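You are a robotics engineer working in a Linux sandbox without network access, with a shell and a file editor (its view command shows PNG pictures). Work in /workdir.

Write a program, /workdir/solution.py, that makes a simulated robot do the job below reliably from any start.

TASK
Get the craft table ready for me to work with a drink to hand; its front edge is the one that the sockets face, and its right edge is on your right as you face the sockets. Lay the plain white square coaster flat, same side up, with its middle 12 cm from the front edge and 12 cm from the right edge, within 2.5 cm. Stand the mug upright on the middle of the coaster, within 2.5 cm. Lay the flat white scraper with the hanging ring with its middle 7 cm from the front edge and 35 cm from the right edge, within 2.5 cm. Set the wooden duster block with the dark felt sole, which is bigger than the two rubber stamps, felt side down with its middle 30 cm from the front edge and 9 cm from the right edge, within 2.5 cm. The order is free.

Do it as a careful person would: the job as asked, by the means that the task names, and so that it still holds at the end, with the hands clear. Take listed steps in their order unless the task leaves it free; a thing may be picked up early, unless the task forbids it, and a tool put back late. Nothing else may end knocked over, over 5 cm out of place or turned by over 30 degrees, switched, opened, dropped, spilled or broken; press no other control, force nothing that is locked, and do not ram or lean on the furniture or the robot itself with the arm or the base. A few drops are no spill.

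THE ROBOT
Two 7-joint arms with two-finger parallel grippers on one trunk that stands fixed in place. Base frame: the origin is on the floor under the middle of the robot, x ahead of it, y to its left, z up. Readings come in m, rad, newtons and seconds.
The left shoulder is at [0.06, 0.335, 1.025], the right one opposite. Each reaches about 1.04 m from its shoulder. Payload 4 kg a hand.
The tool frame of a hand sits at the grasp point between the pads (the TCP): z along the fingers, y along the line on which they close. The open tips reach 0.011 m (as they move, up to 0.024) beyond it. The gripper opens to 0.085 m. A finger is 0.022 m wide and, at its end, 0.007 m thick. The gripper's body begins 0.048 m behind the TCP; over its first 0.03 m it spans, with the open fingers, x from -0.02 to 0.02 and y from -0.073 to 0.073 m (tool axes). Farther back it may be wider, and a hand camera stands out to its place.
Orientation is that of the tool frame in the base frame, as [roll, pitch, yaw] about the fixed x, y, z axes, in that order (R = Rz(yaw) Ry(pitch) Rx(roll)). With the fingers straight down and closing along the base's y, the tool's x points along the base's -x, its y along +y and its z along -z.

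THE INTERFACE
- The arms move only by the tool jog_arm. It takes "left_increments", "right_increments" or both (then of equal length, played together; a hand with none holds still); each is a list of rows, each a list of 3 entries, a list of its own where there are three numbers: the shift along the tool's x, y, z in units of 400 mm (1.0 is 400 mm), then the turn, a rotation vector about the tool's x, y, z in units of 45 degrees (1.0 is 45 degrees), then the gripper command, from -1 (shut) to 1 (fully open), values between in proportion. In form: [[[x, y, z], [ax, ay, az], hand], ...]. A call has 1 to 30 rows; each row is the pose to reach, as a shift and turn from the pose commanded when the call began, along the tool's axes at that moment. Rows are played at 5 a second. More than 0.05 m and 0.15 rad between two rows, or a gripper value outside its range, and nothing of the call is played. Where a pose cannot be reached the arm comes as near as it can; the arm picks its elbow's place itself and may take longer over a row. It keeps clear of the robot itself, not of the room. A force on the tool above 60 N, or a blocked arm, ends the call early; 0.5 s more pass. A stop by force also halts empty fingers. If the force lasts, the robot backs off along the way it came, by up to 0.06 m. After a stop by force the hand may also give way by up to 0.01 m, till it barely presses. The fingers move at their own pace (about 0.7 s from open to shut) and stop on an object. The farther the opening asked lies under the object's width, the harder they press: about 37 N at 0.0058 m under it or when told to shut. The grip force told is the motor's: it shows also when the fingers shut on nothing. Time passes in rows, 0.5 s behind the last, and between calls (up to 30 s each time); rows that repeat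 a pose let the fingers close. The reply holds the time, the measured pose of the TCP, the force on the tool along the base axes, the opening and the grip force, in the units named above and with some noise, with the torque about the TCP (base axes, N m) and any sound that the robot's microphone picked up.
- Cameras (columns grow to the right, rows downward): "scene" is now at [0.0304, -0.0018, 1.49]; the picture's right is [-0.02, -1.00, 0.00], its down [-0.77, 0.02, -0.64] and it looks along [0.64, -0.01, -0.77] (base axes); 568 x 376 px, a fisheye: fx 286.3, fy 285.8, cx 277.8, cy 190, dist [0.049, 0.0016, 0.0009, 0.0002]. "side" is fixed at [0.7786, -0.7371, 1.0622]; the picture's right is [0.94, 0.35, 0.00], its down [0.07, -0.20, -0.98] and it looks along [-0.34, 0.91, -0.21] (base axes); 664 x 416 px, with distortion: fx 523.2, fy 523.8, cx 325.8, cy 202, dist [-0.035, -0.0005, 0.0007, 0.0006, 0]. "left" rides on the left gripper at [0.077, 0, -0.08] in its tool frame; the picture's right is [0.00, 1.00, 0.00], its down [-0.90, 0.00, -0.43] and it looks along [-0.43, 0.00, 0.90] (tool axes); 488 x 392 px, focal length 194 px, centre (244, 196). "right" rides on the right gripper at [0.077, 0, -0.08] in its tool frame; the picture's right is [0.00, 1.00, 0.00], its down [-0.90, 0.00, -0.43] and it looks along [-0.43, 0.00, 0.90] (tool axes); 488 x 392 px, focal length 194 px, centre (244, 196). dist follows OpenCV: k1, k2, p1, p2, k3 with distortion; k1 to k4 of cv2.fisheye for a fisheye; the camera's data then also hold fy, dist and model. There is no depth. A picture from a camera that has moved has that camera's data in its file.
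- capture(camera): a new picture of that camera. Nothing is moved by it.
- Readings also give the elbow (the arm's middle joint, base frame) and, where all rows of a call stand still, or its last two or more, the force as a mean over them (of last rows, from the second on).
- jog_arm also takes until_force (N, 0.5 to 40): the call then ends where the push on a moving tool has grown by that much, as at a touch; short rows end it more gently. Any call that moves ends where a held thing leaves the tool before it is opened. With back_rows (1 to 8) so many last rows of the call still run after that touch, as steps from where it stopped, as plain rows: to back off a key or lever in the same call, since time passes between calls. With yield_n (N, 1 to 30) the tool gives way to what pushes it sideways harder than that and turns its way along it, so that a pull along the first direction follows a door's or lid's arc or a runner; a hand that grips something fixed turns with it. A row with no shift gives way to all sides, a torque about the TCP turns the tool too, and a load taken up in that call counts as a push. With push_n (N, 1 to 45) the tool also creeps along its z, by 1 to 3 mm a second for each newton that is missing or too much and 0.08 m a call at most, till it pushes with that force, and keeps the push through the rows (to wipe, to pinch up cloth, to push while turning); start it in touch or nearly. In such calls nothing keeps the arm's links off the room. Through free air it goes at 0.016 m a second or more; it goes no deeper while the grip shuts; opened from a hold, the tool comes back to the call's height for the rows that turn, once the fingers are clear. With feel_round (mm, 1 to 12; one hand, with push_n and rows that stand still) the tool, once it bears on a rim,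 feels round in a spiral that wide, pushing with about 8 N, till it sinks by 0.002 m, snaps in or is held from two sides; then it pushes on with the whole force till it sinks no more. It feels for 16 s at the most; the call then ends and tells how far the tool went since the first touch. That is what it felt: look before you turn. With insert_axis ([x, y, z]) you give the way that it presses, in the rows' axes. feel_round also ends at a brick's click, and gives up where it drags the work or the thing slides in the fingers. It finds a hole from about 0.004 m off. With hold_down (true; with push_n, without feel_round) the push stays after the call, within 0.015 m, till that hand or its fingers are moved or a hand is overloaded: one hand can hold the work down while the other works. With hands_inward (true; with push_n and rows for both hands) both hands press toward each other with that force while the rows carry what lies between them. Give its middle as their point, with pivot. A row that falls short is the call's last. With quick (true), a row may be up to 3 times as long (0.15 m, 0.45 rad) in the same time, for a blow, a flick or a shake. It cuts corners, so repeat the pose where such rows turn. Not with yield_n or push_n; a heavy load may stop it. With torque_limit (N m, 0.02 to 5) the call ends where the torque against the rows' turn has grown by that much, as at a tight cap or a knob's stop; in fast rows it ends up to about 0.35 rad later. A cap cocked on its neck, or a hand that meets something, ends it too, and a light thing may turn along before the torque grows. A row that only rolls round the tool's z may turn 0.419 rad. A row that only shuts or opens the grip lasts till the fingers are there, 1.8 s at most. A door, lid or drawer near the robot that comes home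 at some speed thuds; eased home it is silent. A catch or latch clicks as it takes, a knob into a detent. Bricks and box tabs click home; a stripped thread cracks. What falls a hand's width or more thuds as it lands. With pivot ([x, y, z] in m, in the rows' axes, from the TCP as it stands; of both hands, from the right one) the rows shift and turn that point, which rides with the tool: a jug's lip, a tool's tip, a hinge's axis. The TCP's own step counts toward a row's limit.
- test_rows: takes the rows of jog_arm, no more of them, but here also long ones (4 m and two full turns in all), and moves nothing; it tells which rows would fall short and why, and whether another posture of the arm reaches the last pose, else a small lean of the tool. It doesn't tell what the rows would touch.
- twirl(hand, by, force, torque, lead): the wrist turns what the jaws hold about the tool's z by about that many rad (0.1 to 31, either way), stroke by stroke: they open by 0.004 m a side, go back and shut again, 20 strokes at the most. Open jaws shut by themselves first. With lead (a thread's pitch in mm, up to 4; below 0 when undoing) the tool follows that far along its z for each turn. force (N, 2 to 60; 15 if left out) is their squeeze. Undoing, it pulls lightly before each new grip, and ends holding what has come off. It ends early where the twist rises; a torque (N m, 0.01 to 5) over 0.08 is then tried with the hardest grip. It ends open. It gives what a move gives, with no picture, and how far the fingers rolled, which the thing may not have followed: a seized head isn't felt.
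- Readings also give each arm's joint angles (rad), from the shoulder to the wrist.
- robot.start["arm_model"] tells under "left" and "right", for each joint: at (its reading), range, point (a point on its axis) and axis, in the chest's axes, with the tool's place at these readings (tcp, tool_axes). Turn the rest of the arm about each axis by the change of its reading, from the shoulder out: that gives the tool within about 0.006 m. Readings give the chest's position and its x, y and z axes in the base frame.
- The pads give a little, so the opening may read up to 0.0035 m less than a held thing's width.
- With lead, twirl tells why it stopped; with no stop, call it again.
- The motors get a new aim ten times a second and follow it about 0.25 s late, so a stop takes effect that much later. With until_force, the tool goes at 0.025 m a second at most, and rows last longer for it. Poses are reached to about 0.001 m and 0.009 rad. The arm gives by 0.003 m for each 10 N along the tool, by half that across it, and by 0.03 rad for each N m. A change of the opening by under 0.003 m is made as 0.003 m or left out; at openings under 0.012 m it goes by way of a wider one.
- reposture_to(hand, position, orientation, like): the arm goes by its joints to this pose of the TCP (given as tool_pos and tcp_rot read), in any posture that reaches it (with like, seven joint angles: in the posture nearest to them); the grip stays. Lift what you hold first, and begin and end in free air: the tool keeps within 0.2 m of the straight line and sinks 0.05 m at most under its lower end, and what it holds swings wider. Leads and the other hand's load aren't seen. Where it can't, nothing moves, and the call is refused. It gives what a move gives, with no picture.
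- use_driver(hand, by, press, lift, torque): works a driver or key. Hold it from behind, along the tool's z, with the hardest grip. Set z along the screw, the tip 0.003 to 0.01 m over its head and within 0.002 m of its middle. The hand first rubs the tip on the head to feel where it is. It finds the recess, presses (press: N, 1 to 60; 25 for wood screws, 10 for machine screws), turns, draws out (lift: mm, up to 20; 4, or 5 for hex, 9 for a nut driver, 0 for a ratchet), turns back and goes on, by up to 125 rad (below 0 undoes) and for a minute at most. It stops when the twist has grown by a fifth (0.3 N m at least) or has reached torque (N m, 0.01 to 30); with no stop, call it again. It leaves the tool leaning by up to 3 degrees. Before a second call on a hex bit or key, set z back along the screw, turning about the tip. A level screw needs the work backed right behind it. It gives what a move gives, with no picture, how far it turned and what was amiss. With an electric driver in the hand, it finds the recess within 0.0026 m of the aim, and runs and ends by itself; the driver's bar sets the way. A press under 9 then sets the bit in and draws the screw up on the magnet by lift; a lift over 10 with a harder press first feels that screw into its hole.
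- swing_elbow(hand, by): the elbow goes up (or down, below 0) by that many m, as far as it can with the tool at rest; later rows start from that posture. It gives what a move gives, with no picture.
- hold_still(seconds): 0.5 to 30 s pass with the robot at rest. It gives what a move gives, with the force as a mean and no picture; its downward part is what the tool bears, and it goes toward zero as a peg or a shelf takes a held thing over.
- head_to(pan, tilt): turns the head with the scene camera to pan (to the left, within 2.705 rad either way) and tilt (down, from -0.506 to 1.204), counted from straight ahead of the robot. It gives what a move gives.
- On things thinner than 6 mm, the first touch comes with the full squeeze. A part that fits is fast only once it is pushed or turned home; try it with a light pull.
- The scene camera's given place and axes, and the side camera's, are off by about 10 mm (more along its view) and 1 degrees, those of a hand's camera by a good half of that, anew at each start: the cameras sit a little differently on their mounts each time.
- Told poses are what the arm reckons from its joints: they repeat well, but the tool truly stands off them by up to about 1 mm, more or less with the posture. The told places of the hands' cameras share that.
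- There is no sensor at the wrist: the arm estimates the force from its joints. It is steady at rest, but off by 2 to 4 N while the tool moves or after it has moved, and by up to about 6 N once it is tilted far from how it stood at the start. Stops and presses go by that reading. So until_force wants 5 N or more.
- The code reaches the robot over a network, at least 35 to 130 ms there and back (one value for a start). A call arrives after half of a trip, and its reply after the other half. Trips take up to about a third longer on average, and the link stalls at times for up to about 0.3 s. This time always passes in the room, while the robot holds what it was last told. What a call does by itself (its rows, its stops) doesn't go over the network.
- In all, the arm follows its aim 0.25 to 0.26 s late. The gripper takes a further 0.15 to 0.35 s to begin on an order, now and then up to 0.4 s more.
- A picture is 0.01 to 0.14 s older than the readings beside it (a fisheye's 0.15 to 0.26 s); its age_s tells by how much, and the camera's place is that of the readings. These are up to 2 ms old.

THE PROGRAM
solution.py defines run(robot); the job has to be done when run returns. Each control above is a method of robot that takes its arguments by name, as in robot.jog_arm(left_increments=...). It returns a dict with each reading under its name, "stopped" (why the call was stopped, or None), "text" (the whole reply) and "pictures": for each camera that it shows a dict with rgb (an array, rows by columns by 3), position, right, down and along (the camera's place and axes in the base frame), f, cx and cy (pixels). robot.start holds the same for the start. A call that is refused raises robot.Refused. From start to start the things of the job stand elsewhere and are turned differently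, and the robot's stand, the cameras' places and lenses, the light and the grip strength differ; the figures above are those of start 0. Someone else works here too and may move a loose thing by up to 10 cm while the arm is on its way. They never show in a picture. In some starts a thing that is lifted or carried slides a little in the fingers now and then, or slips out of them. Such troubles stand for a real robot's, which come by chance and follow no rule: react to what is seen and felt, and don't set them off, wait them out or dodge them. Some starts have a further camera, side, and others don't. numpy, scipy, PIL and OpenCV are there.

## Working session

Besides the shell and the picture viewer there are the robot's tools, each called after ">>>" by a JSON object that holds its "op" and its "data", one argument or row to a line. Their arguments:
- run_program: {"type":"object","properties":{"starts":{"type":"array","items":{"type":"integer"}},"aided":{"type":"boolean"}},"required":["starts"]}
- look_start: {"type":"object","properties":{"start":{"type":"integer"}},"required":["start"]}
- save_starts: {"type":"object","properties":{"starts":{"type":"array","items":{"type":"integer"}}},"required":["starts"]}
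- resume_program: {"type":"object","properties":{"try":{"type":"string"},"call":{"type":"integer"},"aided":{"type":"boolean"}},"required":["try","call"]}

Start 0 reads:
time: 0.0
left_tool_pos: [0.408, 0.212, 1.1044]
left_tcp_rot: [-3.141, 0.0, 3.14]
left_wrist_force: [0.0, 0.0, 0.0]
left_ft_torque: [0.0, 0.0, 0.0]
left_gripper_width: 0.0852
left_grip_force: 0.0
left_joint angles: [-0.066, 0.155, -0.464, 1.52, 0.07, 1.482, 2.744]
left_elbow: [0.1219, 0.3401, 1.441]
right_tool_pos: [0.4113, -0.2054, 1.0848]
right_tcp_rot: [-3.142, 0.0, 3.142]
right_wrist_force: [0.0, 0.0, 0.0]
right_ft_torque: [0.0, 0.0, 0.0]
right_gripper_width: 0.0852
right_grip_force: 0.1
right_joint angles: [-0.56, 0.37, -1.265, 1.546, 0.354, 1.484, 2.424]
right_elbow: [0.1788, -0.416, 1.4189]
chest position: [-0.0, -0.0001, 1.0247]
chest axes: [[1.0, -0.0002, 0.0], [0.0002, 1.0, 0.0], [0.0, 0.0, 1.0]]
head pan, tilt: [-0.021, 0.876]
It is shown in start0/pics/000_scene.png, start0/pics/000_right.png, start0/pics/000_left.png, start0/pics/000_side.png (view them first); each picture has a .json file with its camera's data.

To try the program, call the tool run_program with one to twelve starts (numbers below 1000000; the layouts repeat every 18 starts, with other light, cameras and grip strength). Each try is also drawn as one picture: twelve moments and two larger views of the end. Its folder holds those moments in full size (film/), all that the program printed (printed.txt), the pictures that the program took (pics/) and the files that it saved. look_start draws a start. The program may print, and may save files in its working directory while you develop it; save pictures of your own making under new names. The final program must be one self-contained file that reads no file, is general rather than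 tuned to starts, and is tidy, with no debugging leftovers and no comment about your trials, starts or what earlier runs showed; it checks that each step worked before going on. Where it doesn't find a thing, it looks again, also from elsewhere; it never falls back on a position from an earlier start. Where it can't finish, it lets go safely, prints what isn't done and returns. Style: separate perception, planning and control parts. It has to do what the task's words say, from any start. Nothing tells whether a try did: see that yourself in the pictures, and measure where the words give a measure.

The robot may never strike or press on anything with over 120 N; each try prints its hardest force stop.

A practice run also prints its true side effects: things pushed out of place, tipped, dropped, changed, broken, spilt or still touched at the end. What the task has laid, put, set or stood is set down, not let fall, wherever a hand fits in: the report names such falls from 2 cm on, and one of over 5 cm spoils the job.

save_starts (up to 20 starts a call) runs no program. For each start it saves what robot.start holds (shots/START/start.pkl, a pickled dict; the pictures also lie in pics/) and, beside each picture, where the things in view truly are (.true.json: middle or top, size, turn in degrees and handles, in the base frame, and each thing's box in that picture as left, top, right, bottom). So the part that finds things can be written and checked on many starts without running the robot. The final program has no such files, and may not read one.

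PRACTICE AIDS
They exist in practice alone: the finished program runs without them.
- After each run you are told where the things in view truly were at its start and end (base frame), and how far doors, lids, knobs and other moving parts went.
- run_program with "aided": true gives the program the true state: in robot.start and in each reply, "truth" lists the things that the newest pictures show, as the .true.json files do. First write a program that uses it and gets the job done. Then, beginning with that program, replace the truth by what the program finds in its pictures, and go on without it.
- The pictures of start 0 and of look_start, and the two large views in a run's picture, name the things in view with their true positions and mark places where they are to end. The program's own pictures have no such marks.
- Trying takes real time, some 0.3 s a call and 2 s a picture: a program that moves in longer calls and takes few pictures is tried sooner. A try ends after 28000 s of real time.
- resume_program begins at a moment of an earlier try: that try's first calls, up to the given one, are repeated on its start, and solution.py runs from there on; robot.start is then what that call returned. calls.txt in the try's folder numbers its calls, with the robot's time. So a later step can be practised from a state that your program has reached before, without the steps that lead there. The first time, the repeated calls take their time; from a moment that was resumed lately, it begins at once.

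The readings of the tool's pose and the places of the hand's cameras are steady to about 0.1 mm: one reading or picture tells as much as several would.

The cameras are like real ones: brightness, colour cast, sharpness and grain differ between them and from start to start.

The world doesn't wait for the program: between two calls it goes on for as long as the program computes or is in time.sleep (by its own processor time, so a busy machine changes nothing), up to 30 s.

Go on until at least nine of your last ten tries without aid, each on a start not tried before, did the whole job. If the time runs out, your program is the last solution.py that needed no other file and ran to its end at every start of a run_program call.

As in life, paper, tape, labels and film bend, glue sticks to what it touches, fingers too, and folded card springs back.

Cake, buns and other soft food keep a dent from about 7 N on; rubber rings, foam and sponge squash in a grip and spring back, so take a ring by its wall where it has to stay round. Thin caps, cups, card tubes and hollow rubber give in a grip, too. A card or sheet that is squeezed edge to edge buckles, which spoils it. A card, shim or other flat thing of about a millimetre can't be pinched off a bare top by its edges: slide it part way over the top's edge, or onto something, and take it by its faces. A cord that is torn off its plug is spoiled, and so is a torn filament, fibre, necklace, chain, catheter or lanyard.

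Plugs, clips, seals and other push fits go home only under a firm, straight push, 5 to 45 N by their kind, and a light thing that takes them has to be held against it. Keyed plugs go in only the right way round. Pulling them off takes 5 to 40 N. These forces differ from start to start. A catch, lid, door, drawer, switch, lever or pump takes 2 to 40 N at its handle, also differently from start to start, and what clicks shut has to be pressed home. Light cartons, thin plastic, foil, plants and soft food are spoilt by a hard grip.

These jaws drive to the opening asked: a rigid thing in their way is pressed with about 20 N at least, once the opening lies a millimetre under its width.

```bash
cd /workdir; ls -laR . | head -50; cat start0/pics/*.json; nproc; free -g; python3 -V; pip list 2>/dev/null
```

```text
.:
total 16
drwxr-xr-x  4 agent agent 4096 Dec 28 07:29 .
drwxr-xr-x 22 root  root  4096 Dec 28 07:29 ..
drwxr-xr-x  2 agent agent 4096 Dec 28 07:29 pics
drwxr-xr-x  3 agent agent 4096 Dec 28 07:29 start0

./pics:
total 8
drwxr-xr-x 2 agent agent 4096 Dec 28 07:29 .
drwxr-xr-x 4 agent agent 4096 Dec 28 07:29 ..

./start0:
total 12
drwxr-xr-x 3 agent agent 4096 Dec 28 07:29 .
drwxr-xr-x 4 agent agent 4096 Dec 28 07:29 ..
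drwxr-xr-x 2 agent agent 4096 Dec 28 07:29 pics

./start0/pics:
total 1260
drwxr-xr-x 2 agent agent   4096 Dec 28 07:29 .
drwxr-xr-x 3 agent agent   4096 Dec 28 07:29 ..
-rw-r--r-- 1 agent agent    196 Jan  1  1970 000_left.json
-rw-r--r-- 1 agent agent 233191 Jan  1  1970 000_left.png
-rw-r--r-- 1 agent agent    198 Jan  1  1970 000_right.json
-rw-r--r-- 1 agent agent 297030 Jan  1  1970 000_right.png
-rw-r--r-- 1 agent agent    272 Jan  1  1970 000_scene.json
-rw-r--r-- 1 agent agent 343164 Jan  1  1970 000_scene.png
-rw-r--r-- 1 agent agent    275 Jan  1  1970 000_side.json
-rw-r--r-- 1 agent agent 387724 Jan  1  1970 000_side.png
{"position": [0.3307, 0.2124, 1.1843], "right": [0.0029, 1.0, -0.0009], "down": [0.903, -0.0023, 0.4295], "along": [0.4295, -0.0021, -0.9031], "f": 194.3, "cx": 244.0, "cy": 196.0, "age_s": 0.028}{"position": [0.3338, -0.2052, 1.1649], "right": [0.0023, 1.0, -0.0001], "down": [0.9031, -0.0021, 0.4295], "along": [0.4295, -0.0011, -0.9031], "f": 194.3, "cx": 244.0, "cy": 196.0, "age_s": 0.043}{"position": [0.0304, -0.0018, 1.49], "right": [-0.0218, -0.9998, 0.0], "down": [-0.7685, 0.0167, -0.6396], "along": [0.6395, -0.0139, -0.7687], "f": 286.3, "cx": 277.8, "cy": 190.0, "fy": 285.8, "dist": [0.049, 0.0016, 0.0009, 0.0002], "model": "fisheye", "age_s": 0.173}{"position": [0.7786, -0.7371, 1.0622], "right": [0.9363, 0.3512, 0.0], "down": [0.075, -0.1999, -0.9769], "along": [-0.3431, 0.9147, -0.2135], "f": 523.2, "cx": 325.8, "cy": 202.0, "fy": 523.8, "dist": [-0.035, -0.0005, 0.0007, 0.0006, 0], "model": "radial", "age_s": 0.019}2
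               total        used        free      shared  buff/cache   available
Mem:               3           0           3           0           0           3
Swap:              0           0           0
Python 3.13.15
```

View /workdir/start0/pics/000_scene.png

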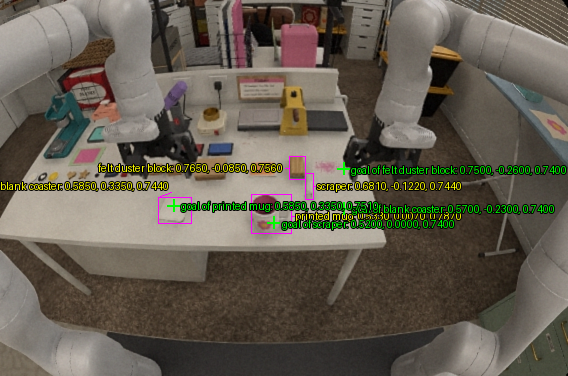

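View /workdir/start0/pics/000_right.png

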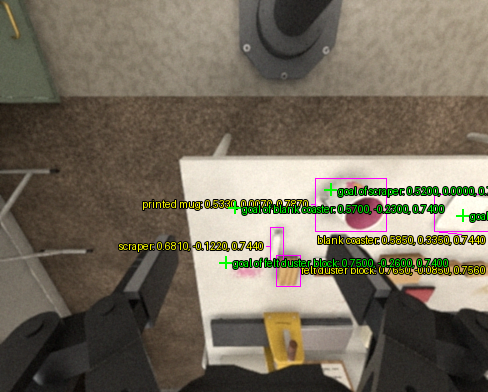

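View /workdir/start0/pics/000_left.png

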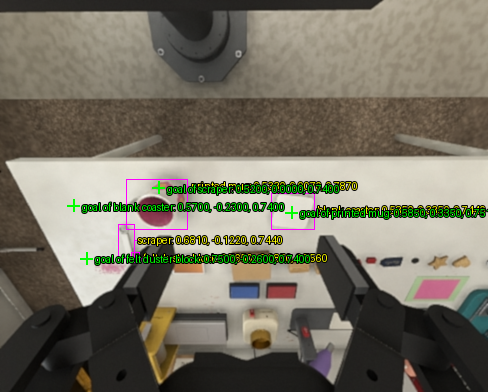

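View /workdir/start0/pics/000_side.png

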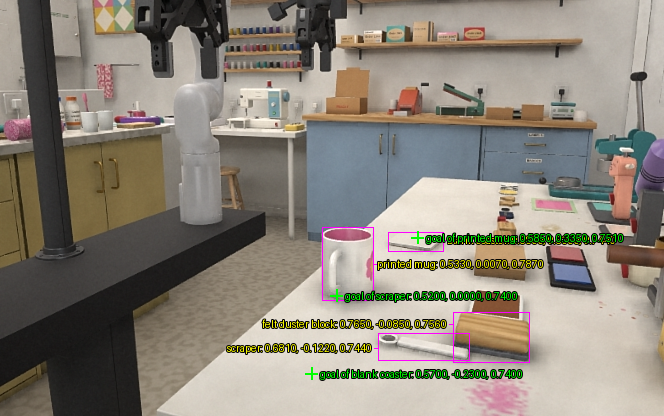

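>>> {"op": "save_starts", "data": {
  "starts": [0,1,2,3,4,5,6,7,8,9,10,11,12,13,14,15,16,17]
}}

```text
shots/0: start.pkl, pics/000_scene.true.json, pics/000_right.true.json, pics/000_left.true.json, pics/000_side.true.json
shots/1: start.pkl, pics/000_scene.true.json, pics/000_right.true.json, pics/000_left.true.json, pics/000_side.true.json
shots/2: start.pkl, pics/000_scene.true.json, pics/000_right.true.json, pics/000_left.true.json, pics/000_side.true.json
shots/3: start.pkl, pics/000_scene.true.json, pics/000_right.true.json, pics/000_left.true.json, pics/000_side.true.json
shots/4: start.pkl, pics/000_scene.true.json, pics/000_right.true.json, pics/000_left.true.json, pics/000_side.true.json
shots/5: start.pkl, pics/000_scene.true.json, pics/000_right.true.json, pics/000_left.true.json, pics/000_side.true.json
shots/6: start.pkl, pics/000_scene.true.json, pics/000_right.true.json, pics/000_left.true.json, pics/000_side.true.json
shots/7: start.pkl, pics/000_scene.true.json, pics/000_right.true.json, pics/000_left.true.json, pics/000_side.true.json
shots/8: start.pkl, pics/000_scene.true.json, pics/000_right.true.json, pics/000_left.true.json, pics/000_side.true.json
shots/9: start.pkl, pics/000_scene.true.json, pics/000_right.true.json, pics/000_left.true.json, pics/000_side.true.json
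shots/10: start.pkl, pics/000_scene.true.json, pics/000_right.true.json, pics/000_left.true.json, pics/000_side.true.json
shots/11: start.pkl, pics/000_scene.true.json, pics/000_right.true.json, pics/000_left.true.json, pics/000_side.true.json
shots/12: start.pkl, pics/000_scene.true.json, pics/000_right.true.json, pics/000_left.true.json, pics/000_side.true.json
shots/13: start.pkl, pics/000_scene.true.json, pics/000_right.true.json, pics/000_left.true.json, pics/000_side.true.json
shots/14: start.pkl, pics/000_scene.true.json, pics/000_right.true.json, pics/000_left.true.json, pics/000_side.true.json
shots/15: start.pkl, pics/000_scene.true.json, pics/000_right.true.json, pics/000_left.true.json, pics/000_side.true.json
shots/16: start.pkl, pics/000_scene.true.json, pics/000_right.true.json, pics/000_left.true.json, pics/000_side.true.json
shots/17: start.pkl, pics/000_scene.true.json, pics/000_right.true.json, pics/000_left.true.json, pics/000_side.true.json
```

```bash
cd /workdir; python3 -c "
import numpy, scipy, cv2, PIL
print(numpy.__version__, scipy.__version__, cv2.__version__, PIL.__version__)
"; python3 -c "import torch" ; python3 -c "import sklearn"; python3 -c "import matplotlib"; python3 -c "import skimage"; which gcc g++
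```

```text
2.3.5 1.16.1 4.12.0 12.3.0Traceback (most recent call last):
  File "<string>", line 1, in <module>
    import torch
ModuleNotFoundError: No module named 'torch'
Traceback (most recent call last):
  File "<string>", line 1, in <module>
    import sklearn
ModuleNotFoundError: No module named 'sklearn'
Traceback (most recent call last):
  File "<string>", line 1, in <module>
    import matplotlib
ModuleNotFoundError: No module named 'matplotlib'
Traceback (most recent call last):
  File "<string>", line 1, in <module>
    import skimage
ModuleNotFoundError: No module named 'skimage'
which: no gcc in (/usr/local/sbin:/usr/local/bin:/usr/sbin:/usr/bin:/sbin:/bin)
which: no g++ in (/usr/local/sbin:/usr/local/bin:/usr/sbin:/usr/bin:/sbin:/bin)
```

```bash
cd /workdir; ls shots/0 shots/0/pics pics; cat shots/0/pics/000_scene.true.json; echo; python3 -c "
import pickle, numpy as np
s=pickle.load(open('shots/0/start.pkl','rb'))
for k,v in s.items():
    if k=='pictures':
        for c,p in v.items(): print(c,{a:(b.shape if a=='rgb' else b) for a,b in p.items()})
    else: print(k,repr(v))
"
```

```text
pics:

shots/0:
pics
start.pkl

shots/0/pics:
000_left.json
000_left.png
000_left.true.json
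000_right.json
000_right.png
000_right.true.json
000_scene.json
000_scene.png
000_scene.true.json
000_side.json
000_side.png
000_side.true.json
{"time_s": 0.0, "things": [{"name": "blank coaster", "centre": [0.585, 0.335, 0.744], "size": [0.095, 0.095, 0.008], "yaw": -8.0, "tilt": 0, "foot_top_z": [0.74, 0.748], "box": [158, 197, 191, 223]}, {"name": "craft table top", "top": [0.87, 0.41, 0.74], "size": [1.46, 0.8], "yaw": -90.0}, {"name": "printed mug", "centre": [0.533, 0.007, 0.787], "size": [0.119, 0.082, 0.095], "yaw": -90.0, "tilt": 0, "foot_top_z": [0.74, 0.835], "handles": [[0.533, -0.045, 0.794]], "box": [251, 194, 291, 233]}, {"name": "scraper", "centre": [0.681, -0.122, 0.744], "size": [0.032, 0.008, 0.117], "yaw": -93.0, "tilt": 90, "foot_top_z": [0.74, 0.748], "box": [305, 173, 313, 199]}, {"name": "felt duster block", "centre": [0.765, -0.085, 0.756], "size": [0.09, 0.055, 0.032], "yaw": -1.0, "tilt": 0, "foot_top_z": [0.74, 0.772], "box": [289, 156, 305, 179]}]}
stopped None
text 'time: 0.0\nleft_tool_pos: [0.408, 0.212, 1.1044]\nleft_tcp_rot: [-3.141, 0.0, 3.14]\nleft_wrist_force: [0.0, 0.0, 0.0]\nleft_ft_torque: [0.0, 0.0, 0.0]\nleft_gripper_width: 0.0852\nleft_grip_force: 0.0\nleft_joint angles: [-0.066, 0.155, -0.464, 1.52, 0.07, 1.482, 2.744]\nleft_elbow: [0.1219, 0.3401, 1.441]\nright_tool_pos: [0.4113, -0.2054, 1.0848]\nright_tcp_rot: [-3.142, 0.0, 3.142]\nright_wrist_force: [0.0, 0.0, 0.0]\nright_ft_torque: [0.0, 0.0, 0.0]\nright_gripper_width: 0.0852\nright_grip_force: 0.1\nright_joint angles: [-0.56, 0.37, -1.265, 1.546, 0.354, 1.484, 2.424]\nright_elbow: [0.1788, -0.416, 1.4189]\nchest position: [-0.0, -0.0001, 1.0247]\nchest axes: [[1.0, -0.0002, 0.0], [0.0002, 1.0, 0.0], [0.0, 0.0, 1.0]]\nhead pan, tilt: [-0.021, 0.876]'
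time 0.0
left_tool_pos [0.408, 0.212, 1.1044]
left_tcp_rot [-3.141, 0.0, 3.14]
left_wrist_force [0.0, 0.0, 0.0]
left_ft_torque [0.0, 0.0, 0.0]
left_gripper_width 0.0852
left_grip_force 0.0
left_joint angles [-0.066, 0.155, -0.464, 1.52, 0.07, 1.482, 2.744]
left_elbow [0.1219, 0.3401, 1.441]
right_tool_pos [0.4113, -0.2054, 1.0848]
right_tcp_rot [-3.142, 0.0, 3.142]
right_wrist_force [0.0, 0.0, 0.0]
right_ft_torque [0.0, 0.0, 0.0]
right_gripper_width 0.0852
right_grip_force 0.1
right_joint angles [-0.56, 0.37, -1.265, 1.546, 0.354, 1.484, 2.424]
right_elbow [0.1788, -0.416, 1.4189]
chest position [-0.0, -0.0001, 1.0247]
chest axes [[1.0, -0.0002, 0.0], [0.0002, 1.0, 0.0], [0.0, 0.0, 1.0]]
head pan, tilt [-0.021, 0.876]
scene {'position': array([ 0.0304, -0.0018,  1.49  ]), 'right': array([-0.0218, -0.9998,  0.    ]), 'down': array([-0.7685,  0.0167, -0.6396]), 'along': array([ 0.6395, -0.0139, -0.7687]), 'f': 286.3, 'cx': 277.8, 'cy': 190.0, 'fy': 285.8, 'dist': array([0.049 , 0.0016, 0.0009, 0.0002]), 'model': 'fisheye', 'age_s': 0.173, 'rgb': (376, 568, 3)}
right {'position': array([ 0.3338, -0.2052,  1.1649]), 'right': array([ 2.3e-03,  1.0e+00, -1.0e-04]), 'down': array([ 0.9031, -0.0021,  0.4295]), 'along': array([ 0.4295, -0.0011, -0.9031]), 'f': 194.3, 'cx': 244.0, 'cy': 196.0, 'age_s': 0.043, 'rgb': (392, 488, 3)}
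left {'position': array([0.3307, 0.2124, 1.1843]), 'right': array([ 2.9e-03,  1.0e+00, -9.0e-04]), 'down': array([ 0.903 , -0.0023,  0.4295]), 'along': array([ 0.4295, -0.0021, -0.9031]), 'f': 194.3, 'cx': 244.0, 'cy': 196.0, 'age_s': 0.028, 'rgb': (392, 488, 3)}
side {'position': array([ 0.7786, -0.7371,  1.0622]), 'right': array([0.9363, 0.3512, 0.    ]), 'down': array([ 0.075 , -0.1999, -0.9769]), 'along': array([-0.3431,  0.9147, -0.2135]), 'f': 523.2, 'cx': 325.8, 'cy': 202.0, 'fy': 523.8, 'dist': array([-0.035 , -0.0005,  0.0007,  0.0006,  0.    ]), 'model': 'radial', 'age_s': 0.019, 'rgb': (416, 664, 3)}
arm_model {'left': {'at': [-0.06615, 0.15551, -0.46443, 1.51931, 0.06946, 1.48231, 2.74331], 'range': [[-3.05433, 3.05433], [-2.19911, 2.19911], [-3.05433, 3.05433], [0.03491, 2.53073], [-3.05433, 3.05433], [-2.04204, 2.04204], [-3.05433, 3.05433]], 'point': [[0.06, 0.33, -0.1284], [0.0596, 0.3354, 0.0], [0.0918, 0.3439, 0.2078], [0.1218, 0.3402, 0.4161], [0.3107, 0.2535, 0.3983], [0.4078, 0.2123, 0.389], [0.4079, 0.2121, 0.2216]], 'axis': [[0.0, 0.0, -1.0], [-0.0662, 0.9978, 0.0], [0.1546, 0.0103, 0.9879], [0.3823, 0.9214, -0.0694], [0.9178, -0.3874, -0.0876], [0.3889, 0.9213, -0.0003], [0.0006, -0.0005, -1.0]], 'slides': [False, False, False, False, False, False, False], 'tcp': [0.408, 0.212, 0.0795], 'tool_axes': [[-1.0, 0.001, -0.0006], [0.001, 1.0, -0.0005], [0.0006, -0.0005, -1.0]]}, 'right': {'at': [-0.56008, 0.37088, -1.26606, 1.54723, 0.3543, 1.48318, 2.42409], 'range': [[-3.05433, 3.05433], [-2.19911, 2.19911], [-3.05433, 3.05433], [0.03491, 2.53073], [-3.05433, 3.05433], [-2.04204, 2.04204], [-3.05433, 3.05433]], 'point': [[0.06, -0.33, -0.1284], [0.0571, -0.3346, 0.0], [0.1184, -0.3805, 0.1961], [0.1792, -0.4163, 0.3944], [0.3319, -0.2752, 0.3785], [0.4113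, -0.2057, 0.3693], [0.4112, -0.2055, 0.2019]], 'axis': [[0.0, 0.0, 1.0], [0.5313, 0.8472, 0.0], [-0.3071, 0.1926, -0.932], [-0.5939, 0.7265, 0.3457], [-0.7507, -0.6549, 0.0867], [-0.6574, 0.7536, 0.0001], [-0.0005, -0.0007, 1.0]], 'slides': [False, False, False, False, False, False, False], 'tcp': [0.4113, -0.2054, 0.0598], 'tool_axes': [[-1.0, 0.0002, -0.0005], [0.0002, 1.0, 0.0007], [0.0005, 0.0007, -1.0]]}}
```

```bash
cd /workdir; mkdir -p dev; cat > dev/list.py <<'E'
import pickle, json, glob, sys, os, numpy as np, cv2
for i in map(int,sys.argv[1:]):
    s=pickle.load(open(f'shots/{i}/start.pkl','rb'))
    T={}
    for f in sorted(glob.glob(f'shots/{i}/pics/*.true.json')):
        for t in json.load(open(f))['things']: T[t['name']]=t
    print('---',i,list(s['pictures']),s['left_tool_pos'],s['right_tool_pos'],s['head pan, tilt'], s['pictures']['scene']['rgb'].shape, s['pictures']['left']['rgb'].shape, s['pictures']['left']['f'])
    for n in sorted(T):
        t=T[n]; print('   ',n,{k:v for k,v in t.items() if k not in('name','box')})
E
python3 dev/list.py $(seq 0 17)
```

```text
--- 0 ['scene', 'right', 'left', 'side'] [0.408, 0.212, 1.1044] [0.4113, -0.2054, 1.0848] [-0.021, 0.876] (376, 568, 3) (392, 488, 3) 194.3
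    blank coaster {'centre': [0.585, 0.335, 0.744], 'size': [0.095, 0.095, 0.008], 'yaw': -8.0, 'tilt': 0, 'foot_top_z': [0.74, 0.748]}
    craft table top {'top': [0.87, 0.41, 0.74], 'size': [1.46, 0.8], 'yaw': -90.0}
    felt duster block {'centre': [0.765, -0.085, 0.756], 'size': [0.09, 0.055, 0.032], 'yaw': -1.0, 'tilt': 0, 'foot_top_z': [0.74, 0.772]}
    printed mug {'centre': [0.533, 0.007, 0.787], 'size': [0.119, 0.082, 0.095], 'yaw': -90.0, 'tilt': 0, 'foot_top_z': [0.74, 0.835], 'handles': [[0.533, -0.045, 0.794]]}
    scraper {'centre': [0.681, -0.122, 0.744], 'size': [0.032, 0.008, 0.117], 'yaw': -93.0, 'tilt': 90, 'foot_top_z': [0.74, 0.748]}
--- 1 ['scene', 'right', 'left', 'side'] [0.4972, 0.2194, 0.9747] [0.5595, -0.2582, 0.9684] [0.131, 0.578] (376, 568, 3) (392, 488, 3) 194.3
    blank coaster {'centre': [0.602, 0.393, 0.744], 'size': [0.095, 0.095, 0.008], 'yaw': 126.0, 'tilt': 0, 'foot_top_z': [0.74, 0.748]}
    craft table top {'top': [0.87, 0.36, 0.74], 'size': [1.46, 0.8], 'yaw': -90.0}
    embossing folder with copper foil {'centre': [0.765, -0.01, 0.744], 'size': [0.1, 0.075, 0.008], 'yaw': -90.0, 'tilt': 0, 'foot_top_z': [0.74, 0.748]}
    embossing press crank {'centre': [0.928, -0.135, 0.863], 'handles': [[0.912, -0.135, 0.879]], 'moves': 'turns', 'axis': [1.0, 0.0, 0.0], 'pivot': [1.05, -0.135, 0.82], 'now': 0.0, 'shut_open': [0.0, 1130.0]}
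    felt duster block {'centre': [0.765, -0.135, 0.756], 'size': [0.09, 0.055, 0.032], 'yaw': -1.0, 'tilt': 0, 'foot_top_z': [0.74, 0.772]}
    kraft gift box {'centre': [0.76, 0.18, 0.755], 'size': [0.11, 0.085, 0.03], 'yaw': -87.0, 'tilt': 0, 'foot_top_z': [0.74, 0.77]}
    open blue ink pad {'centre': [0.88, 0.16, 0.747], 'size': [0.1, 0.07, 0.014], 'yaw': -90.0, 'tilt': 0, 'foot_top_z': [0.74, 0.754]}
    open red ink pad {'centre': [0.88, 0.28, 0.747], 'size': [0.1, 0.07, 0.014], 'yaw': -90.0, 'tilt': 0, 'foot_top_z': [0.74, 0.754]}
    printed mug {'centre': [0.625, 0.007, 0.787], 'size': [0.119, 0.082, 0.095], 'yaw': -90.0, 'tilt': 0, 'foot_top_z': [0.74, 0.835], 'handles': [[0.625, -0.045, 0.794]]}
    rubber stamp {'centre': [0.765, 0.4, 0.754], 'size': [0.058, 0.036, 0.028], 'yaw': -83.0, 'tilt': 0, 'foot_top_z': [0.74, 0.768]}
    scraper {'centre': [0.681, -0.172, 0.744], 'size': [0.032, 0.008, 0.117], 'yaw': -93.0, 'tilt': 90, 'foot_top_z': [0.74, 0.748]}
--- 2 ['scene', 'right', 'left', 'side'] [0.4498, 0.0953, 1.0562] [0.4817, -0.2514, 1.0523] [0.211, 1.201] (376, 568, 3) (392, 488, 3) 194.3
    blank coaster {'centre': [0.522, 0.198, 0.744], 'size': [0.095, 0.095, 0.008], 'yaw': 67.0, 'tilt': 0, 'foot_top_z': [0.74, 0.748]}
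    craft table top {'top': [0.82, 0.36, 0.74], 'size': [1.46, 0.8], 'yaw': -90.0}
    embossing folder with copper foil {'centre': [0.715, -0.01, 0.744], 'size': [0.1, 0.075, 0.008], 'yaw': -90.0, 'tilt': 0, 'foot_top_z': [0.74, 0.748]}
    felt duster block {'centre': [0.715, -0.135, 0.756], 'size': [0.09, 0.055, 0.032], 'yaw': -1.0, 'tilt': 0, 'foot_top_z': [0.74, 0.772]}
    kraft gift box {'centre': [0.71, 0.18, 0.755], 'size': [0.11, 0.085, 0.03], 'yaw': -87.0, 'tilt': 0, 'foot_top_z': [0.74, 0.77]}
    printed mug {'centre': [0.522, 0.051, 0.787], 'size': [0.119, 0.082, 0.095], 'yaw': -90.0, 'tilt': 0, 'foot_top_z': [0.74, 0.835], 'handles': [[0.522, -0.001, 0.794]]}
    scraper {'centre': [0.631, -0.172, 0.744], 'size': [0.032, 0.008, 0.117], 'yaw': -93.0, 'tilt': 90, 'foot_top_z': [0.74, 0.748]}
--- 3 ['scene', 'right', 'left', 'side'] [0.5554, 0.2355, 0.9583] [0.5233, -0.1479, 1.0225] [-0.079, 1.201] (376, 568, 3) (392, 488, 3) 194.3
    blank coaster {'centre': [0.663, 0.481, 0.744], 'size': [0.095, 0.095, 0.008], 'yaw': -103.0, 'tilt': 0, 'foot_top_z': [0.74, 0.748]}
    craft table top {'top': [0.87, 0.41, 0.74], 'size': [1.46, 0.8], 'yaw': -90.0}
    embossing folder with copper foil {'centre': [0.765, 0.04, 0.744], 'size': [0.1, 0.075, 0.008], 'yaw': -90.0, 'tilt': 0, 'foot_top_z': [0.74, 0.748]}
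    embossing press crank {'centre': [0.928, -0.085, 0.863], 'handles': [[0.912, -0.085, 0.879]], 'moves': 'turns', 'axis': [1.0, 0.0, 0.0], 'pivot': [1.05, -0.085, 0.82], 'now': 0.0, 'shut_open': [0.0, 1130.0]}
    felt duster block {'centre': [0.765, -0.085, 0.756], 'size': [0.09, 0.055, 0.032], 'yaw': -1.0, 'tilt': 0, 'foot_top_z': [0.74, 0.772]}
    kraft gift box {'centre': [0.76, 0.23, 0.755], 'size': [0.11, 0.085, 0.03], 'yaw': -87.0, 'tilt': 0, 'foot_top_z': [0.74, 0.77]}
    open blue ink pad {'centre': [0.88, 0.21, 0.747], 'size': [0.1, 0.07, 0.014], 'yaw': -90.0, 'tilt': 0, 'foot_top_z': [0.74, 0.754]}
    open red ink pad {'centre': [0.88, 0.33, 0.747], 'size': [0.1, 0.07, 0.014], 'yaw': -90.0, 'tilt': 0, 'foot_top_z': [0.74, 0.754]}
    printed mug {'centre': [0.674, 0.053, 0.787], 'size': [0.119, 0.082, 0.095], 'yaw': -90.0, 'tilt': 0, 'foot_top_z': [0.74, 0.835], 'handles': [[0.674, 0.001, 0.794]]}
    rubber stamp {'centre': [0.765, 0.45, 0.754], 'size': [0.058, 0.036, 0.028], 'yaw': -83.0, 'tilt': 0, 'foot_top_z': [0.74, 0.768]}
    scraper {'centre': [0.681, -0.122, 0.744], 'size': [0.032, 0.008, 0.117], 'yaw': -93.0, 'tilt': 90, 'foot_top_z': [0.74, 0.748]}
    sealing wax block {'centre': [0.76, 0.545, 0.746], 'size': [0.026, 0.02, 0.012], 'yaw': -65.0, 'tilt': 0, 'foot_top_z': [0.74, 0.752]}
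--- 4 ['scene', 'right', 'left', 'side'] [0.4979, 0.3811, 0.9993] [0.5307, -0.118, 0.972] [-0.023, 1.059] (376, 568, 3) (392, 488, 3) 194.3
    blank coaster {'centre': [0.581, 0.588, 0.744], 'size': [0.095, 0.095, 0.008], 'yaw': -6.0, 'tilt': 0, 'foot_top_z': [0.74, 0.748]}
    craft table top {'top': [0.87, 0.51, 0.74], 'size': [1.46, 0.8], 'yaw': -90.0}
    embossing folder with copper foil {'centre': [0.765, 0.14, 0.744], 'size': [0.1, 0.075, 0.008], 'yaw': -90.0, 'tilt': 0, 'foot_top_z': [0.74, 0.748]}
    embossing press crank {'centre': [0.928, 0.015, 0.863], 'handles': [[0.912, 0.015, 0.879]], 'moves': 'turns', 'axis': [1.0, 0.0, 0.0], 'pivot': [1.05, 0.015, 0.82], 'now': 0.0, 'shut_open': [0.0, 1130.0]}
    felt duster block {'centre': [0.765, 0.015, 0.756], 'size': [0.09, 0.055, 0.032], 'yaw': -1.0, 'tilt': 0, 'foot_top_z': [0.74, 0.772]}
    kraft gift box {'centre': [0.76, 0.33, 0.755], 'size': [0.11, 0.085, 0.03], 'yaw': -87.0, 'tilt': 0, 'foot_top_z': [0.74, 0.77]}
    printed mug {'centre': [0.636, 0.266, 0.787], 'size': [0.119, 0.082, 0.095], 'yaw': -90.0, 'tilt': 0, 'foot_top_z': [0.74, 0.835], 'handles': [[0.636, 0.214, 0.794]]}
    rubber stamp {'centre': [0.765, 0.55, 0.754], 'size': [0.058, 0.036, 0.028], 'yaw': -83.0, 'tilt': 0, 'foot_top_z': [0.74, 0.768]}
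    scraper {'centre': [0.681, -0.022, 0.744], 'size': [0.032, 0.008, 0.117], 'yaw': -93.0, 'tilt': 90, 'foot_top_z': [0.74, 0.748]}
--- 5 ['scene', 'right', 'left', 'side'] [0.5436, 0.2362, 0.9816] [0.5087, -0.1906, 0.9992] [0.504, 1.201] (376, 568, 3) (392, 488, 3) 194.3
    blank coaster {'centre': [0.627, 0.408, 0.744], 'size': [0.095, 0.095, 0.008], 'yaw': -88.0, 'tilt': 0, 'foot_top_z': [0.74, 0.748]}
    craft table top {'top': [0.97, 0.46, 0.74], 'size': [1.46, 0.8], 'yaw': -90.0}
    embossing folder with copper foil {'centre': [0.865, 0.09, 0.744], 'size': [0.1, 0.075, 0.008], 'yaw': -90.0, 'tilt': 0, 'foot_top_z': [0.74, 0.748]}
    felt duster block {'centre': [0.865, -0.035, 0.756], 'size': [0.09, 0.055, 0.032], 'yaw': -1.0, 'tilt': 0, 'foot_top_z': [0.74, 0.772]}
    kraft gift box {'centre': [0.86, 0.28, 0.755], 'size': [0.11, 0.085, 0.03], 'yaw': -87.0, 'tilt': 0, 'foot_top_z': [0.74, 0.77]}
    printed mug {'centre': [0.585, 0.169, 0.787], 'size': [0.119, 0.082, 0.095], 'yaw': -90.0, 'tilt': 0, 'foot_top_z': [0.74, 0.835], 'handles': [[0.585, 0.117, 0.794]]}
    rubber stamp {'centre': [0.86, 0.42, 0.754], 'size': [0.058, 0.036, 0.028], 'yaw': -84.0, 'tilt': 0, 'foot_top_z': [0.74, 0.768]}
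    scraper {'centre': [0.781, -0.072, 0.744], 'size': [0.032, 0.008, 0.117], 'yaw': -93.0, 'tilt': 90, 'foot_top_z': [0.74, 0.748]}
--- 6 ['scene', 'right', 'left', 'side'] [0.4991, 0.2175, 1.0073] [0.449, -0.1008, 1.055] [0.054, 0.442] (376, 568, 3) (392, 488, 3) 194.3
    blank coaster {'centre': [0.68, 0.496, 0.744], 'size': [0.095, 0.095, 0.008], 'yaw': 149.0, 'tilt': 0, 'foot_top_z': [0.74, 0.748]}
    craft table top {'top': [0.97, 0.41, 0.74], 'size': [1.46, 0.8], 'yaw': -90.0}
    felt duster block {'centre': [0.865, -0.085, 0.756], 'size': [0.09, 0.055, 0.032], 'yaw': -1.0, 'tilt': 0, 'foot_top_z': [0.74, 0.772]}
    kraft gift box {'centre': [0.86, 0.23, 0.755], 'size': [0.11, 0.085, 0.03], 'yaw': -87.0, 'tilt': 0, 'foot_top_z': [0.74, 0.77]}
    printed mug {'centre': [0.759, 0.23, 0.787], 'size': [0.119, 0.082, 0.095], 'yaw': -90.0, 'tilt': 0, 'foot_top_z': [0.74, 0.835], 'handles': [[0.759, 0.178, 0.794]]}
    scraper {'centre': [0.781, -0.122, 0.744], 'size': [0.032, 0.008, 0.117], 'yaw': -93.0, 'tilt': 90, 'foot_top_z': [0.74, 0.748]}
--- 7 ['scene', 'right', 'left', 'side'] [0.4468, 0.11, 1.0413] [0.4684, -0.2762, 1.0182] [-0.197, 1.117] (376, 568, 3) (392, 488, 3) 194.3
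    blank coaster {'centre': [0.641, 0.259, 0.744], 'size': [0.095, 0.095, 0.008], 'yaw': 152.0, 'tilt': 0, 'foot_top_z': [0.74, 0.748]}
    craft table top {'top': [0.97, 0.31, 0.74], 'size': [1.46, 0.8], 'yaw': -90.0}
    felt duster block {'centre': [0.865, -0.185, 0.756], 'size': [0.09, 0.055, 0.032], 'yaw': -1.0, 'tilt': 0, 'foot_top_z': [0.74, 0.772]}
    printed mug {'centre': [0.635, -0.05, 0.787], 'size': [0.119, 0.082, 0.095], 'yaw': -90.0, 'tilt': 0, 'foot_top_z': [0.74, 0.835], 'handles': [[0.635, -0.102, 0.794]]}
    scraper {'centre': [0.781, -0.222, 0.744], 'size': [0.032, 0.008, 0.117], 'yaw': -93.0, 'tilt': 90, 'foot_top_z': [0.74, 0.748]}
--- 8 ['scene', 'right', 'left', 'side'] [0.4947, 0.2252, 1.0669] [0.4748, -0.2654, 1.0756] [-0.061, 0.808] (376, 568, 3) (392, 488, 3) 194.3
    blank coaster {'centre': [0.457, 0.378, 0.744], 'size': [0.095, 0.095, 0.008], 'yaw': 171.0, 'tilt': 0, 'foot_top_z': [0.74, 0.748]}
    craft table top {'top': [0.82, 0.36, 0.74], 'size': [1.46, 0.8], 'yaw': -90.0}
    felt duster block {'centre': [0.715, -0.135, 0.756], 'size': [0.09, 0.055, 0.032], 'yaw': -1.0, 'tilt': 0, 'foot_top_z': [0.74, 0.772]}
    kraft gift box {'centre': [0.71, 0.18, 0.755], 'size': [0.11, 0.085, 0.03], 'yaw': -87.0, 'tilt': 0, 'foot_top_z': [0.74, 0.77]}
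    printed mug {'centre': [0.47, -0.056, 0.787], 'size': [0.119, 0.082, 0.095], 'yaw': -90.0, 'tilt': 0, 'foot_top_z': [0.74, 0.835], 'handles': [[0.47, -0.108, 0.794]]}
    rubber stamp {'centre': [0.715, 0.4, 0.754], 'size': [0.058, 0.036, 0.028], 'yaw': -83.0, 'tilt': 0, 'foot_top_z': [0.74, 0.768]}
    scraper {'centre': [0.631, -0.172, 0.744], 'size': [0.032, 0.008, 0.117], 'yaw': -93.0, 'tilt': 90, 'foot_top_z': [0.74, 0.748]}
--- 9 ['scene', 'right', 'left', 'side'] [0.5562, 0.2902, 0.9713] [0.5407, -0.2169, 0.9876] [0.269, 0.922] (376, 568, 3) (392, 488, 3) 194.3
    blank coaster {'centre': [0.505, 0.443, 0.744], 'size': [0.095, 0.095, 0.008], 'yaw': -144.0, 'tilt': 0, 'foot_top_z': [0.74, 0.748]}
    craft table top {'top': [0.87, 0.36, 0.74], 'size': [1.46, 0.8], 'yaw': -90.0}
    embossing folder with copper foil {'centre': [0.765, -0.01, 0.744], 'size': [0.1, 0.075, 0.008], 'yaw': -90.0, 'tilt': 0, 'foot_top_z': [0.74, 0.748]}
    embossing press crank {'centre': [0.928, -0.135, 0.863], 'handles': [[0.912, -0.135, 0.879]], 'moves': 'turns', 'axis': [1.0, 0.0, 0.0], 'pivot': [1.05, -0.135, 0.82], 'now': 0.0, 'shut_open': [0.0, 1130.0]}
    felt duster block {'centre': [0.765, -0.135, 0.756], 'size': [0.09, 0.055, 0.032], 'yaw': -1.0, 'tilt': 0, 'foot_top_z': [0.74, 0.772]}
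    kraft gift box {'centre': [0.76, 0.18, 0.755], 'size': [0.11, 0.085, 0.03], 'yaw': -87.0, 'tilt': 0, 'foot_top_z': [0.74, 0.77]}
    open blue ink pad {'centre': [0.88, 0.16, 0.747], 'size': [0.1, 0.07, 0.014], 'yaw': -90.0, 'tilt': 0, 'foot_top_z': [0.74, 0.754]}
    open red ink pad {'centre': [0.88, 0.28, 0.747], 'size': [0.1, 0.07, 0.014], 'yaw': -90.0, 'tilt': 0, 'foot_top_z': [0.74, 0.754]}
    powdered gift tag {'centre': [0.76, 0.599, 0.743], 'size': [0.062, 0.034, 0.006], 'yaw': -85.0, 'tilt': 0, 'foot_top_z': [0.74, 0.746]}
    printed mug {'centre': [0.665, 0.309, 0.787], 'size': [0.119, 0.082, 0.095], 'yaw': -90.0, 'tilt': 0, 'foot_top_z': [0.74, 0.835], 'handles': [[0.665, 0.257, 0.794]]}
    rubber stamp {'centre': [0.765, 0.4, 0.754], 'size': [0.058, 0.036, 0.028], 'yaw': -83.0, 'tilt': 0, 'foot_top_z': [0.74, 0.768]}
    scraper {'centre': [0.681, -0.172, 0.744], 'size': [0.032, 0.008, 0.117], 'yaw': -93.0, 'tilt': 90, 'foot_top_z': [0.74, 0.748]}
    sealing wax block {'centre': [0.75, 0.535, 0.746], 'size': [0.026, 0.02, 0.012], 'yaw': -90.0, 'tilt': 0, 'foot_top_z': [0.74, 0.752]}
--- 10 ['scene', 'right', 'left', 'side'] [0.5178, 0.3545, 0.9814] [0.5308, -0.115, 0.9939] [0.62, 0.866] (376, 568, 3) (392, 488, 3) 194.3
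    blank coaster {'centre': [0.579, 0.521, 0.744], 'size': [0.095, 0.095, 0.008], 'yaw': -147.0, 'tilt': 0, 'foot_top_z': [0.74, 0.748]}
    craft table top {'top': [0.82, 0.46, 0.74], 'size': [1.46, 0.8], 'yaw': -90.0}
    embossing folder with copper foil {'centre': [0.715, 0.09, 0.744], 'size': [0.1, 0.075, 0.008], 'yaw': -90.0, 'tilt': 0, 'foot_top_z': [0.74, 0.748]}
    embossing press crank {'centre': [0.878, -0.035, 0.863], 'handles': [[0.862, -0.035, 0.879]], 'moves': 'turns', 'axis': [1.0, 0.0, 0.0], 'pivot': [1.0, -0.035, 0.82], 'now': 0.0, 'shut_open': [0.0, 1130.0]}
    felt duster block {'centre': [0.715, -0.035, 0.756], 'size': [0.09, 0.055, 0.032], 'yaw': -1.0, 'tilt': 0, 'foot_top_z': [0.74, 0.772]}
    kraft gift box {'centre': [0.71, 0.28, 0.755], 'size': [0.11, 0.085, 0.03], 'yaw': -87.0, 'tilt': 0, 'foot_top_z': [0.74, 0.77]}
    open blue ink pad {'centre': [0.83, 0.26, 0.747], 'size': [0.1, 0.07, 0.014], 'yaw': -90.0, 'tilt': 0, 'foot_top_z': [0.74, 0.754]}
    open red ink pad {'centre': [0.83, 0.38, 0.747], 'size': [0.1, 0.07, 0.014], 'yaw': -90.0, 'tilt': 0, 'foot_top_z': [0.74, 0.754]}
    printed mug {'centre': [0.494, 0.211, 0.787], 'size': [0.119, 0.082, 0.095], 'yaw': -90.0, 'tilt': 0, 'foot_top_z': [0.74, 0.835], 'handles': [[0.494, 0.159, 0.794]]}
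    rubber stamp {'centre': [0.715, 0.5, 0.754], 'size': [0.058, 0.036, 0.028], 'yaw': -83.0, 'tilt': 0, 'foot_top_z': [0.74, 0.768]}
    scraper {'centre': [0.631, -0.072, 0.744], 'size': [0.032, 0.008, 0.117], 'yaw': -93.0, 'tilt': 90, 'foot_top_z': [0.74, 0.748]}
    sealing wax block {'centre': [0.7, 0.635, 0.746], 'size': [0.026, 0.02, 0.012], 'yaw': -90.0, 'tilt': 0, 'foot_top_z': [0.74, 0.752]}
--- 11 ['scene', 'right', 'left', 'side'] [0.4269, 0.1702, 1.1041] [0.4334, -0.1541, 1.1118] [0.288, 0.599] (376, 568, 3) (392, 488, 3) 194.3
    blank coaster {'centre': [0.579, 0.493, 0.744], 'size': [0.095, 0.095, 0.008], 'yaw': -111.0, 'tilt': 0, 'foot_top_z': [0.74, 0.748]}
    craft table top {'top': [0.87, 0.41, 0.74], 'size': [1.46, 0.8], 'yaw': -90.0}
    felt duster block {'centre': [0.765, -0.085, 0.756], 'size': [0.09, 0.055, 0.032], 'yaw': -1.0, 'tilt': 0, 'foot_top_z': [0.74, 0.772]}
    printed mug {'centre': [0.506, -0.036, 0.787], 'size': [0.119, 0.082, 0.095], 'yaw': -90.0, 'tilt': 0, 'foot_top_z': [0.74, 0.835], 'handles': [[0.506, -0.088, 0.794]]}
    scraper {'centre': [0.681, -0.122, 0.744], 'size': [0.032, 0.008, 0.117], 'yaw': -93.0, 'tilt': 90, 'foot_top_z': [0.74, 0.748]}
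--- 12 ['scene', 'right', 'left', 'side'] [0.4271, 0.1695, 1.0586] [0.4709, -0.2717, 1.0326] [0.251, 1.201] (376, 568, 3) (392, 488, 3) 194.3
    blank coaster {'centre': [0.603, 0.236, 0.744], 'size': [0.095, 0.095, 0.008], 'yaw': -125.0, 'tilt': 0, 'foot_top_z': [0.74, 0.748]}
    craft table top {'top': [0.87, 0.36, 0.74], 'size': [1.46, 0.8], 'yaw': -90.0}
    felt duster block {'centre': [0.765, -0.135, 0.756], 'size': [0.09, 0.055, 0.032], 'yaw': -1.0, 'tilt': 0, 'foot_top_z': [0.74, 0.772]}
    printed mug {'centre': [0.55, -0.042, 0.787], 'size': [0.119, 0.082, 0.095], 'yaw': -90.0, 'tilt': 0, 'foot_top_z': [0.74, 0.835], 'handles': [[0.55, -0.094, 0.794]]}
    scraper {'centre': [0.681, -0.172, 0.744], 'size': [0.032, 0.008, 0.117], 'yaw': -93.0, 'tilt': 90, 'foot_top_z': [0.74, 0.748]}
--- 13 ['scene', 'right', 'left', 'side'] [0.5002, 0.2119, 0.9701] [0.495, -0.2241, 0.9718] [-0.368, 0.469] (376, 568, 3) (392, 488, 3) 194.3
    blank coaster {'centre': [0.603, 0.286, 0.744], 'size': [0.095, 0.095, 0.008], 'yaw': 106.0, 'tilt': 0, 'foot_top_z': [0.74, 0.748]}
    craft table top {'top': [0.92, 0.36, 0.74], 'size': [1.46, 0.8], 'yaw': -90.0}
    embossing folder with copper foil {'centre': [0.815, -0.01, 0.744], 'size': [0.1, 0.075, 0.008], 'yaw': -90.0, 'tilt': 0, 'foot_top_z': [0.74, 0.748]}
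    felt duster block {'centre': [0.815, -0.135, 0.756], 'size': [0.09, 0.055, 0.032], 'yaw': -1.0, 'tilt': 0, 'foot_top_z': [0.74, 0.772]}
    kraft gift box {'centre': [0.81, 0.18, 0.755], 'size': [0.11, 0.085, 0.03], 'yaw': -87.0, 'tilt': 0, 'foot_top_z': [0.74, 0.77]}
    printed mug {'centre': [0.627, 0.094, 0.787], 'size': [0.119, 0.082, 0.095], 'yaw': -90.0, 'tilt': 0, 'foot_top_z': [0.74, 0.835], 'handles': [[0.627, 0.042, 0.794]]}
    rubber stamp {'centre': [0.815, 0.4, 0.754], 'size': [0.058, 0.036, 0.028], 'yaw': -83.0, 'tilt': 0, 'foot_top_z': [0.74, 0.768]}
    scraper {'centre': [0.731, -0.172, 0.744], 'size': [0.032, 0.008, 0.117], 'yaw': -93.0, 'tilt': 90, 'foot_top_z': [0.74, 0.748]}
--- 14 ['scene', 'right', 'left', 'side'] [0.4645, 0.2822, 1.0103] [0.5164, -0.1694, 1.0009] [0.045, 1.03] (376, 568, 3) (392, 488, 3) 194.3
    blank coaster {'centre': [0.656, 0.405, 0.744], 'size': [0.095, 0.095, 0.008], 'yaw': 113.0, 'tilt': 0, 'foot_top_z': [0.74, 0.748]}
    craft table top {'top': [0.92, 0.41, 0.74], 'size': [1.46, 0.8], 'yaw': -90.0}
    embossing folder with copper foil {'centre': [0.815, 0.04, 0.744], 'size': [0.1, 0.075, 0.008], 'yaw': -90.0, 'tilt': 0, 'foot_top_z': [0.74, 0.748]}
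    felt duster block {'centre': [0.815, -0.085, 0.756], 'size': [0.09, 0.055, 0.032], 'yaw': -1.0, 'tilt': 0, 'foot_top_z': [0.74, 0.772]}
    kraft gift box {'centre': [0.81, 0.23, 0.755], 'size': [0.11, 0.085, 0.03], 'yaw': -87.0, 'tilt': 0, 'foot_top_z': [0.74, 0.77]}
    printed mug {'centre': [0.64, 0.227, 0.787], 'size': [0.119, 0.082, 0.095], 'yaw': -90.0, 'tilt': 0, 'foot_top_z': [0.74, 0.835], 'handles': [[0.64, 0.175, 0.794]]}
    rubber stamp {'centre': [0.81, 0.37, 0.754], 'size': [0.058, 0.036, 0.028], 'yaw': -84.0, 'tilt': 0, 'foot_top_z': [0.74, 0.768]}
    scraper {'centre': [0.731, -0.122, 0.744], 'size': [0.032, 0.008, 0.117], 'yaw': -93.0, 'tilt': 90, 'foot_top_z': [0.74, 0.748]}
--- 15 ['scene', 'right', 'left', 'side'] [0.4192, 0.1893, 1.1027] [0.513, -0.1796, 1.0253] [0.15, 1.007] (376, 568, 3) (392, 488, 3) 194.3
    blank coaster {'centre': [0.589, 0.472, 0.744], 'size': [0.095, 0.095, 0.008], 'yaw': 47.0, 'tilt': 0, 'foot_top_z': [0.74, 0.748]}
    craft table top {'top': [0.92, 0.36, 0.74], 'size': [1.46, 0.8], 'yaw': -90.0}
    embossing folder with copper foil {'centre': [0.815, -0.01, 0.744], 'size': [0.1, 0.075, 0.008], 'yaw': -90.0, 'tilt': 0, 'foot_top_z': [0.74, 0.748]}
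    felt duster block {'centre': [0.815, -0.135, 0.756], 'size': [0.09, 0.055, 0.032], 'yaw': -1.0, 'tilt': 0, 'foot_top_z': [0.74, 0.772]}
    printed mug {'centre': [0.582, -0.095, 0.787], 'size': [0.119, 0.082, 0.095], 'yaw': -90.0, 'tilt': 0, 'foot_top_z': [0.74, 0.835], 'handles': [[0.582, -0.147, 0.794]]}
    scraper {'centre': [0.731, -0.172, 0.744], 'size': [0.032, 0.008, 0.117], 'yaw': -93.0, 'tilt': 90, 'foot_top_z': [0.74, 0.748]}
--- 16 ['scene', 'right', 'left', 'side'] [0.4711, 0.2711, 1.0167] [0.5069, -0.1974, 1.0007] [0.616, 0.906] (376, 568, 3) (392, 488, 3) 194.3
    blank coaster {'centre': [0.478, 0.494, 0.744], 'size': [0.095, 0.095, 0.008], 'yaw': 33.0, 'tilt': 0, 'foot_top_z': [0.74, 0.748]}
    craft table top {'top': [0.82, 0.41, 0.74], 'size': [1.46, 0.8], 'yaw': -90.0}
    embossing folder with copper foil {'centre': [0.715, 0.04, 0.744], 'size': [0.1, 0.075, 0.008], 'yaw': -90.0, 'tilt': 0, 'foot_top_z': [0.74, 0.748]}
    embossing press crank {'centre': [0.878, -0.085, 0.863], 'handles': [[0.862, -0.085, 0.879]], 'moves': 'turns', 'axis': [1.0, 0.0, 0.0], 'pivot': [1.0, -0.085, 0.82], 'now': 0.0, 'shut_open': [0.0, 1130.0]}
    felt duster block {'centre': [0.715, -0.085, 0.756], 'size': [0.09, 0.055, 0.032], 'yaw': -1.0, 'tilt': 0, 'foot_top_z': [0.74, 0.772]}
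    kraft gift box {'centre': [0.71, 0.23, 0.755], 'size': [0.11, 0.085, 0.03], 'yaw': -87.0, 'tilt': 0, 'foot_top_z': [0.74, 0.77]}
    printed mug {'centre': [0.531, 0.136, 0.787], 'size': [0.119, 0.082, 0.095], 'yaw': -90.0, 'tilt': 0, 'foot_top_z': [0.74, 0.835], 'handles': [[0.531, 0.084, 0.794]]}
    rubber stamp {'centre': [0.715, 0.45, 0.754], 'size': [0.058, 0.036, 0.028], 'yaw': -83.0, 'tilt': 0, 'foot_top_z': [0.74, 0.768]}
    scraper {'centre': [0.631, -0.122, 0.744], 'size': [0.032, 0.008, 0.117], 'yaw': -93.0, 'tilt': 90, 'foot_top_z': [0.74, 0.748]}
--- 17 ['scene', 'right', 'left', 'side'] [0.5114, 0.3502, 0.9841] [0.5164, -0.1694, 0.9775] [0.476, 0.588] (376, 568, 3) (392, 488, 3) 194.3
    blank coaster {'centre': [0.706, 0.446, 0.744], 'size': [0.095, 0.095, 0.008], 'yaw': 17.0, 'tilt': 0, 'foot_top_z': [0.74, 0.748]}
    craft table top {'top': [1.02, 0.51, 0.74], 'size': [1.46, 0.8], 'yaw': -90.0}
    felt duster block {'centre': [0.915, 0.015, 0.756], 'size': [0.09, 0.055, 0.032], 'yaw': -1.0, 'tilt': 0, 'foot_top_z': [0.74, 0.772]}
    printed mug {'centre': [0.734, 0.097, 0.787], 'size': [0.119, 0.082, 0.095], 'yaw': -90.0, 'tilt': 0, 'foot_top_z': [0.74, 0.835], 'handles': [[0.734, 0.045, 0.794]]}
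    scraper {'centre': [0.831, -0.022, 0.744], 'size': [0.032, 0.008, 0.117], 'yaw': -93.0, 'tilt': 90, 'foot_top_z': [0.74, 0.748]}
```

```bash
cd /workdir; cat > dev/mont.py <<'E'
import pickle,sys,numpy as np,cv2
cam=sys.argv[1]; out=sys.argv[2]; ids=list(map(int,sys.argv[3:]))
ims=[]
for i in ids:
    s=pickle.load(open(f'shots/{i}/start.pkl','rb'))
    if cam not in s['pictures']: continue
    im=s['pictures'][cam]['rgb'][:,:,::-1].copy()
    im=cv2.resize(im,(660,440),interpolation=cv2.INTER_CUBIC)
    cv2.putText(im,str(i),(5,25),0,0.8,(0,255,0),2)
    ims.append(im)
while len(ims)%3: ims.append(np.zeros_like(ims[0]))
cv2.imwrite(out,np.vstack([np.hstack(ims[k:k+3]) for k in range(0,len(ims),3)]))
E
python3 dev/mont.py scene dev/m1.png 0 1 2 3 4 5 6 7 8; python3 dev/mont.py scene dev/m2.png 9 10 11 12 13 14 15 16 17; python3 dev/mont.py side dev/m3.png $(seq 0 17)
```

```text
(no output)
```

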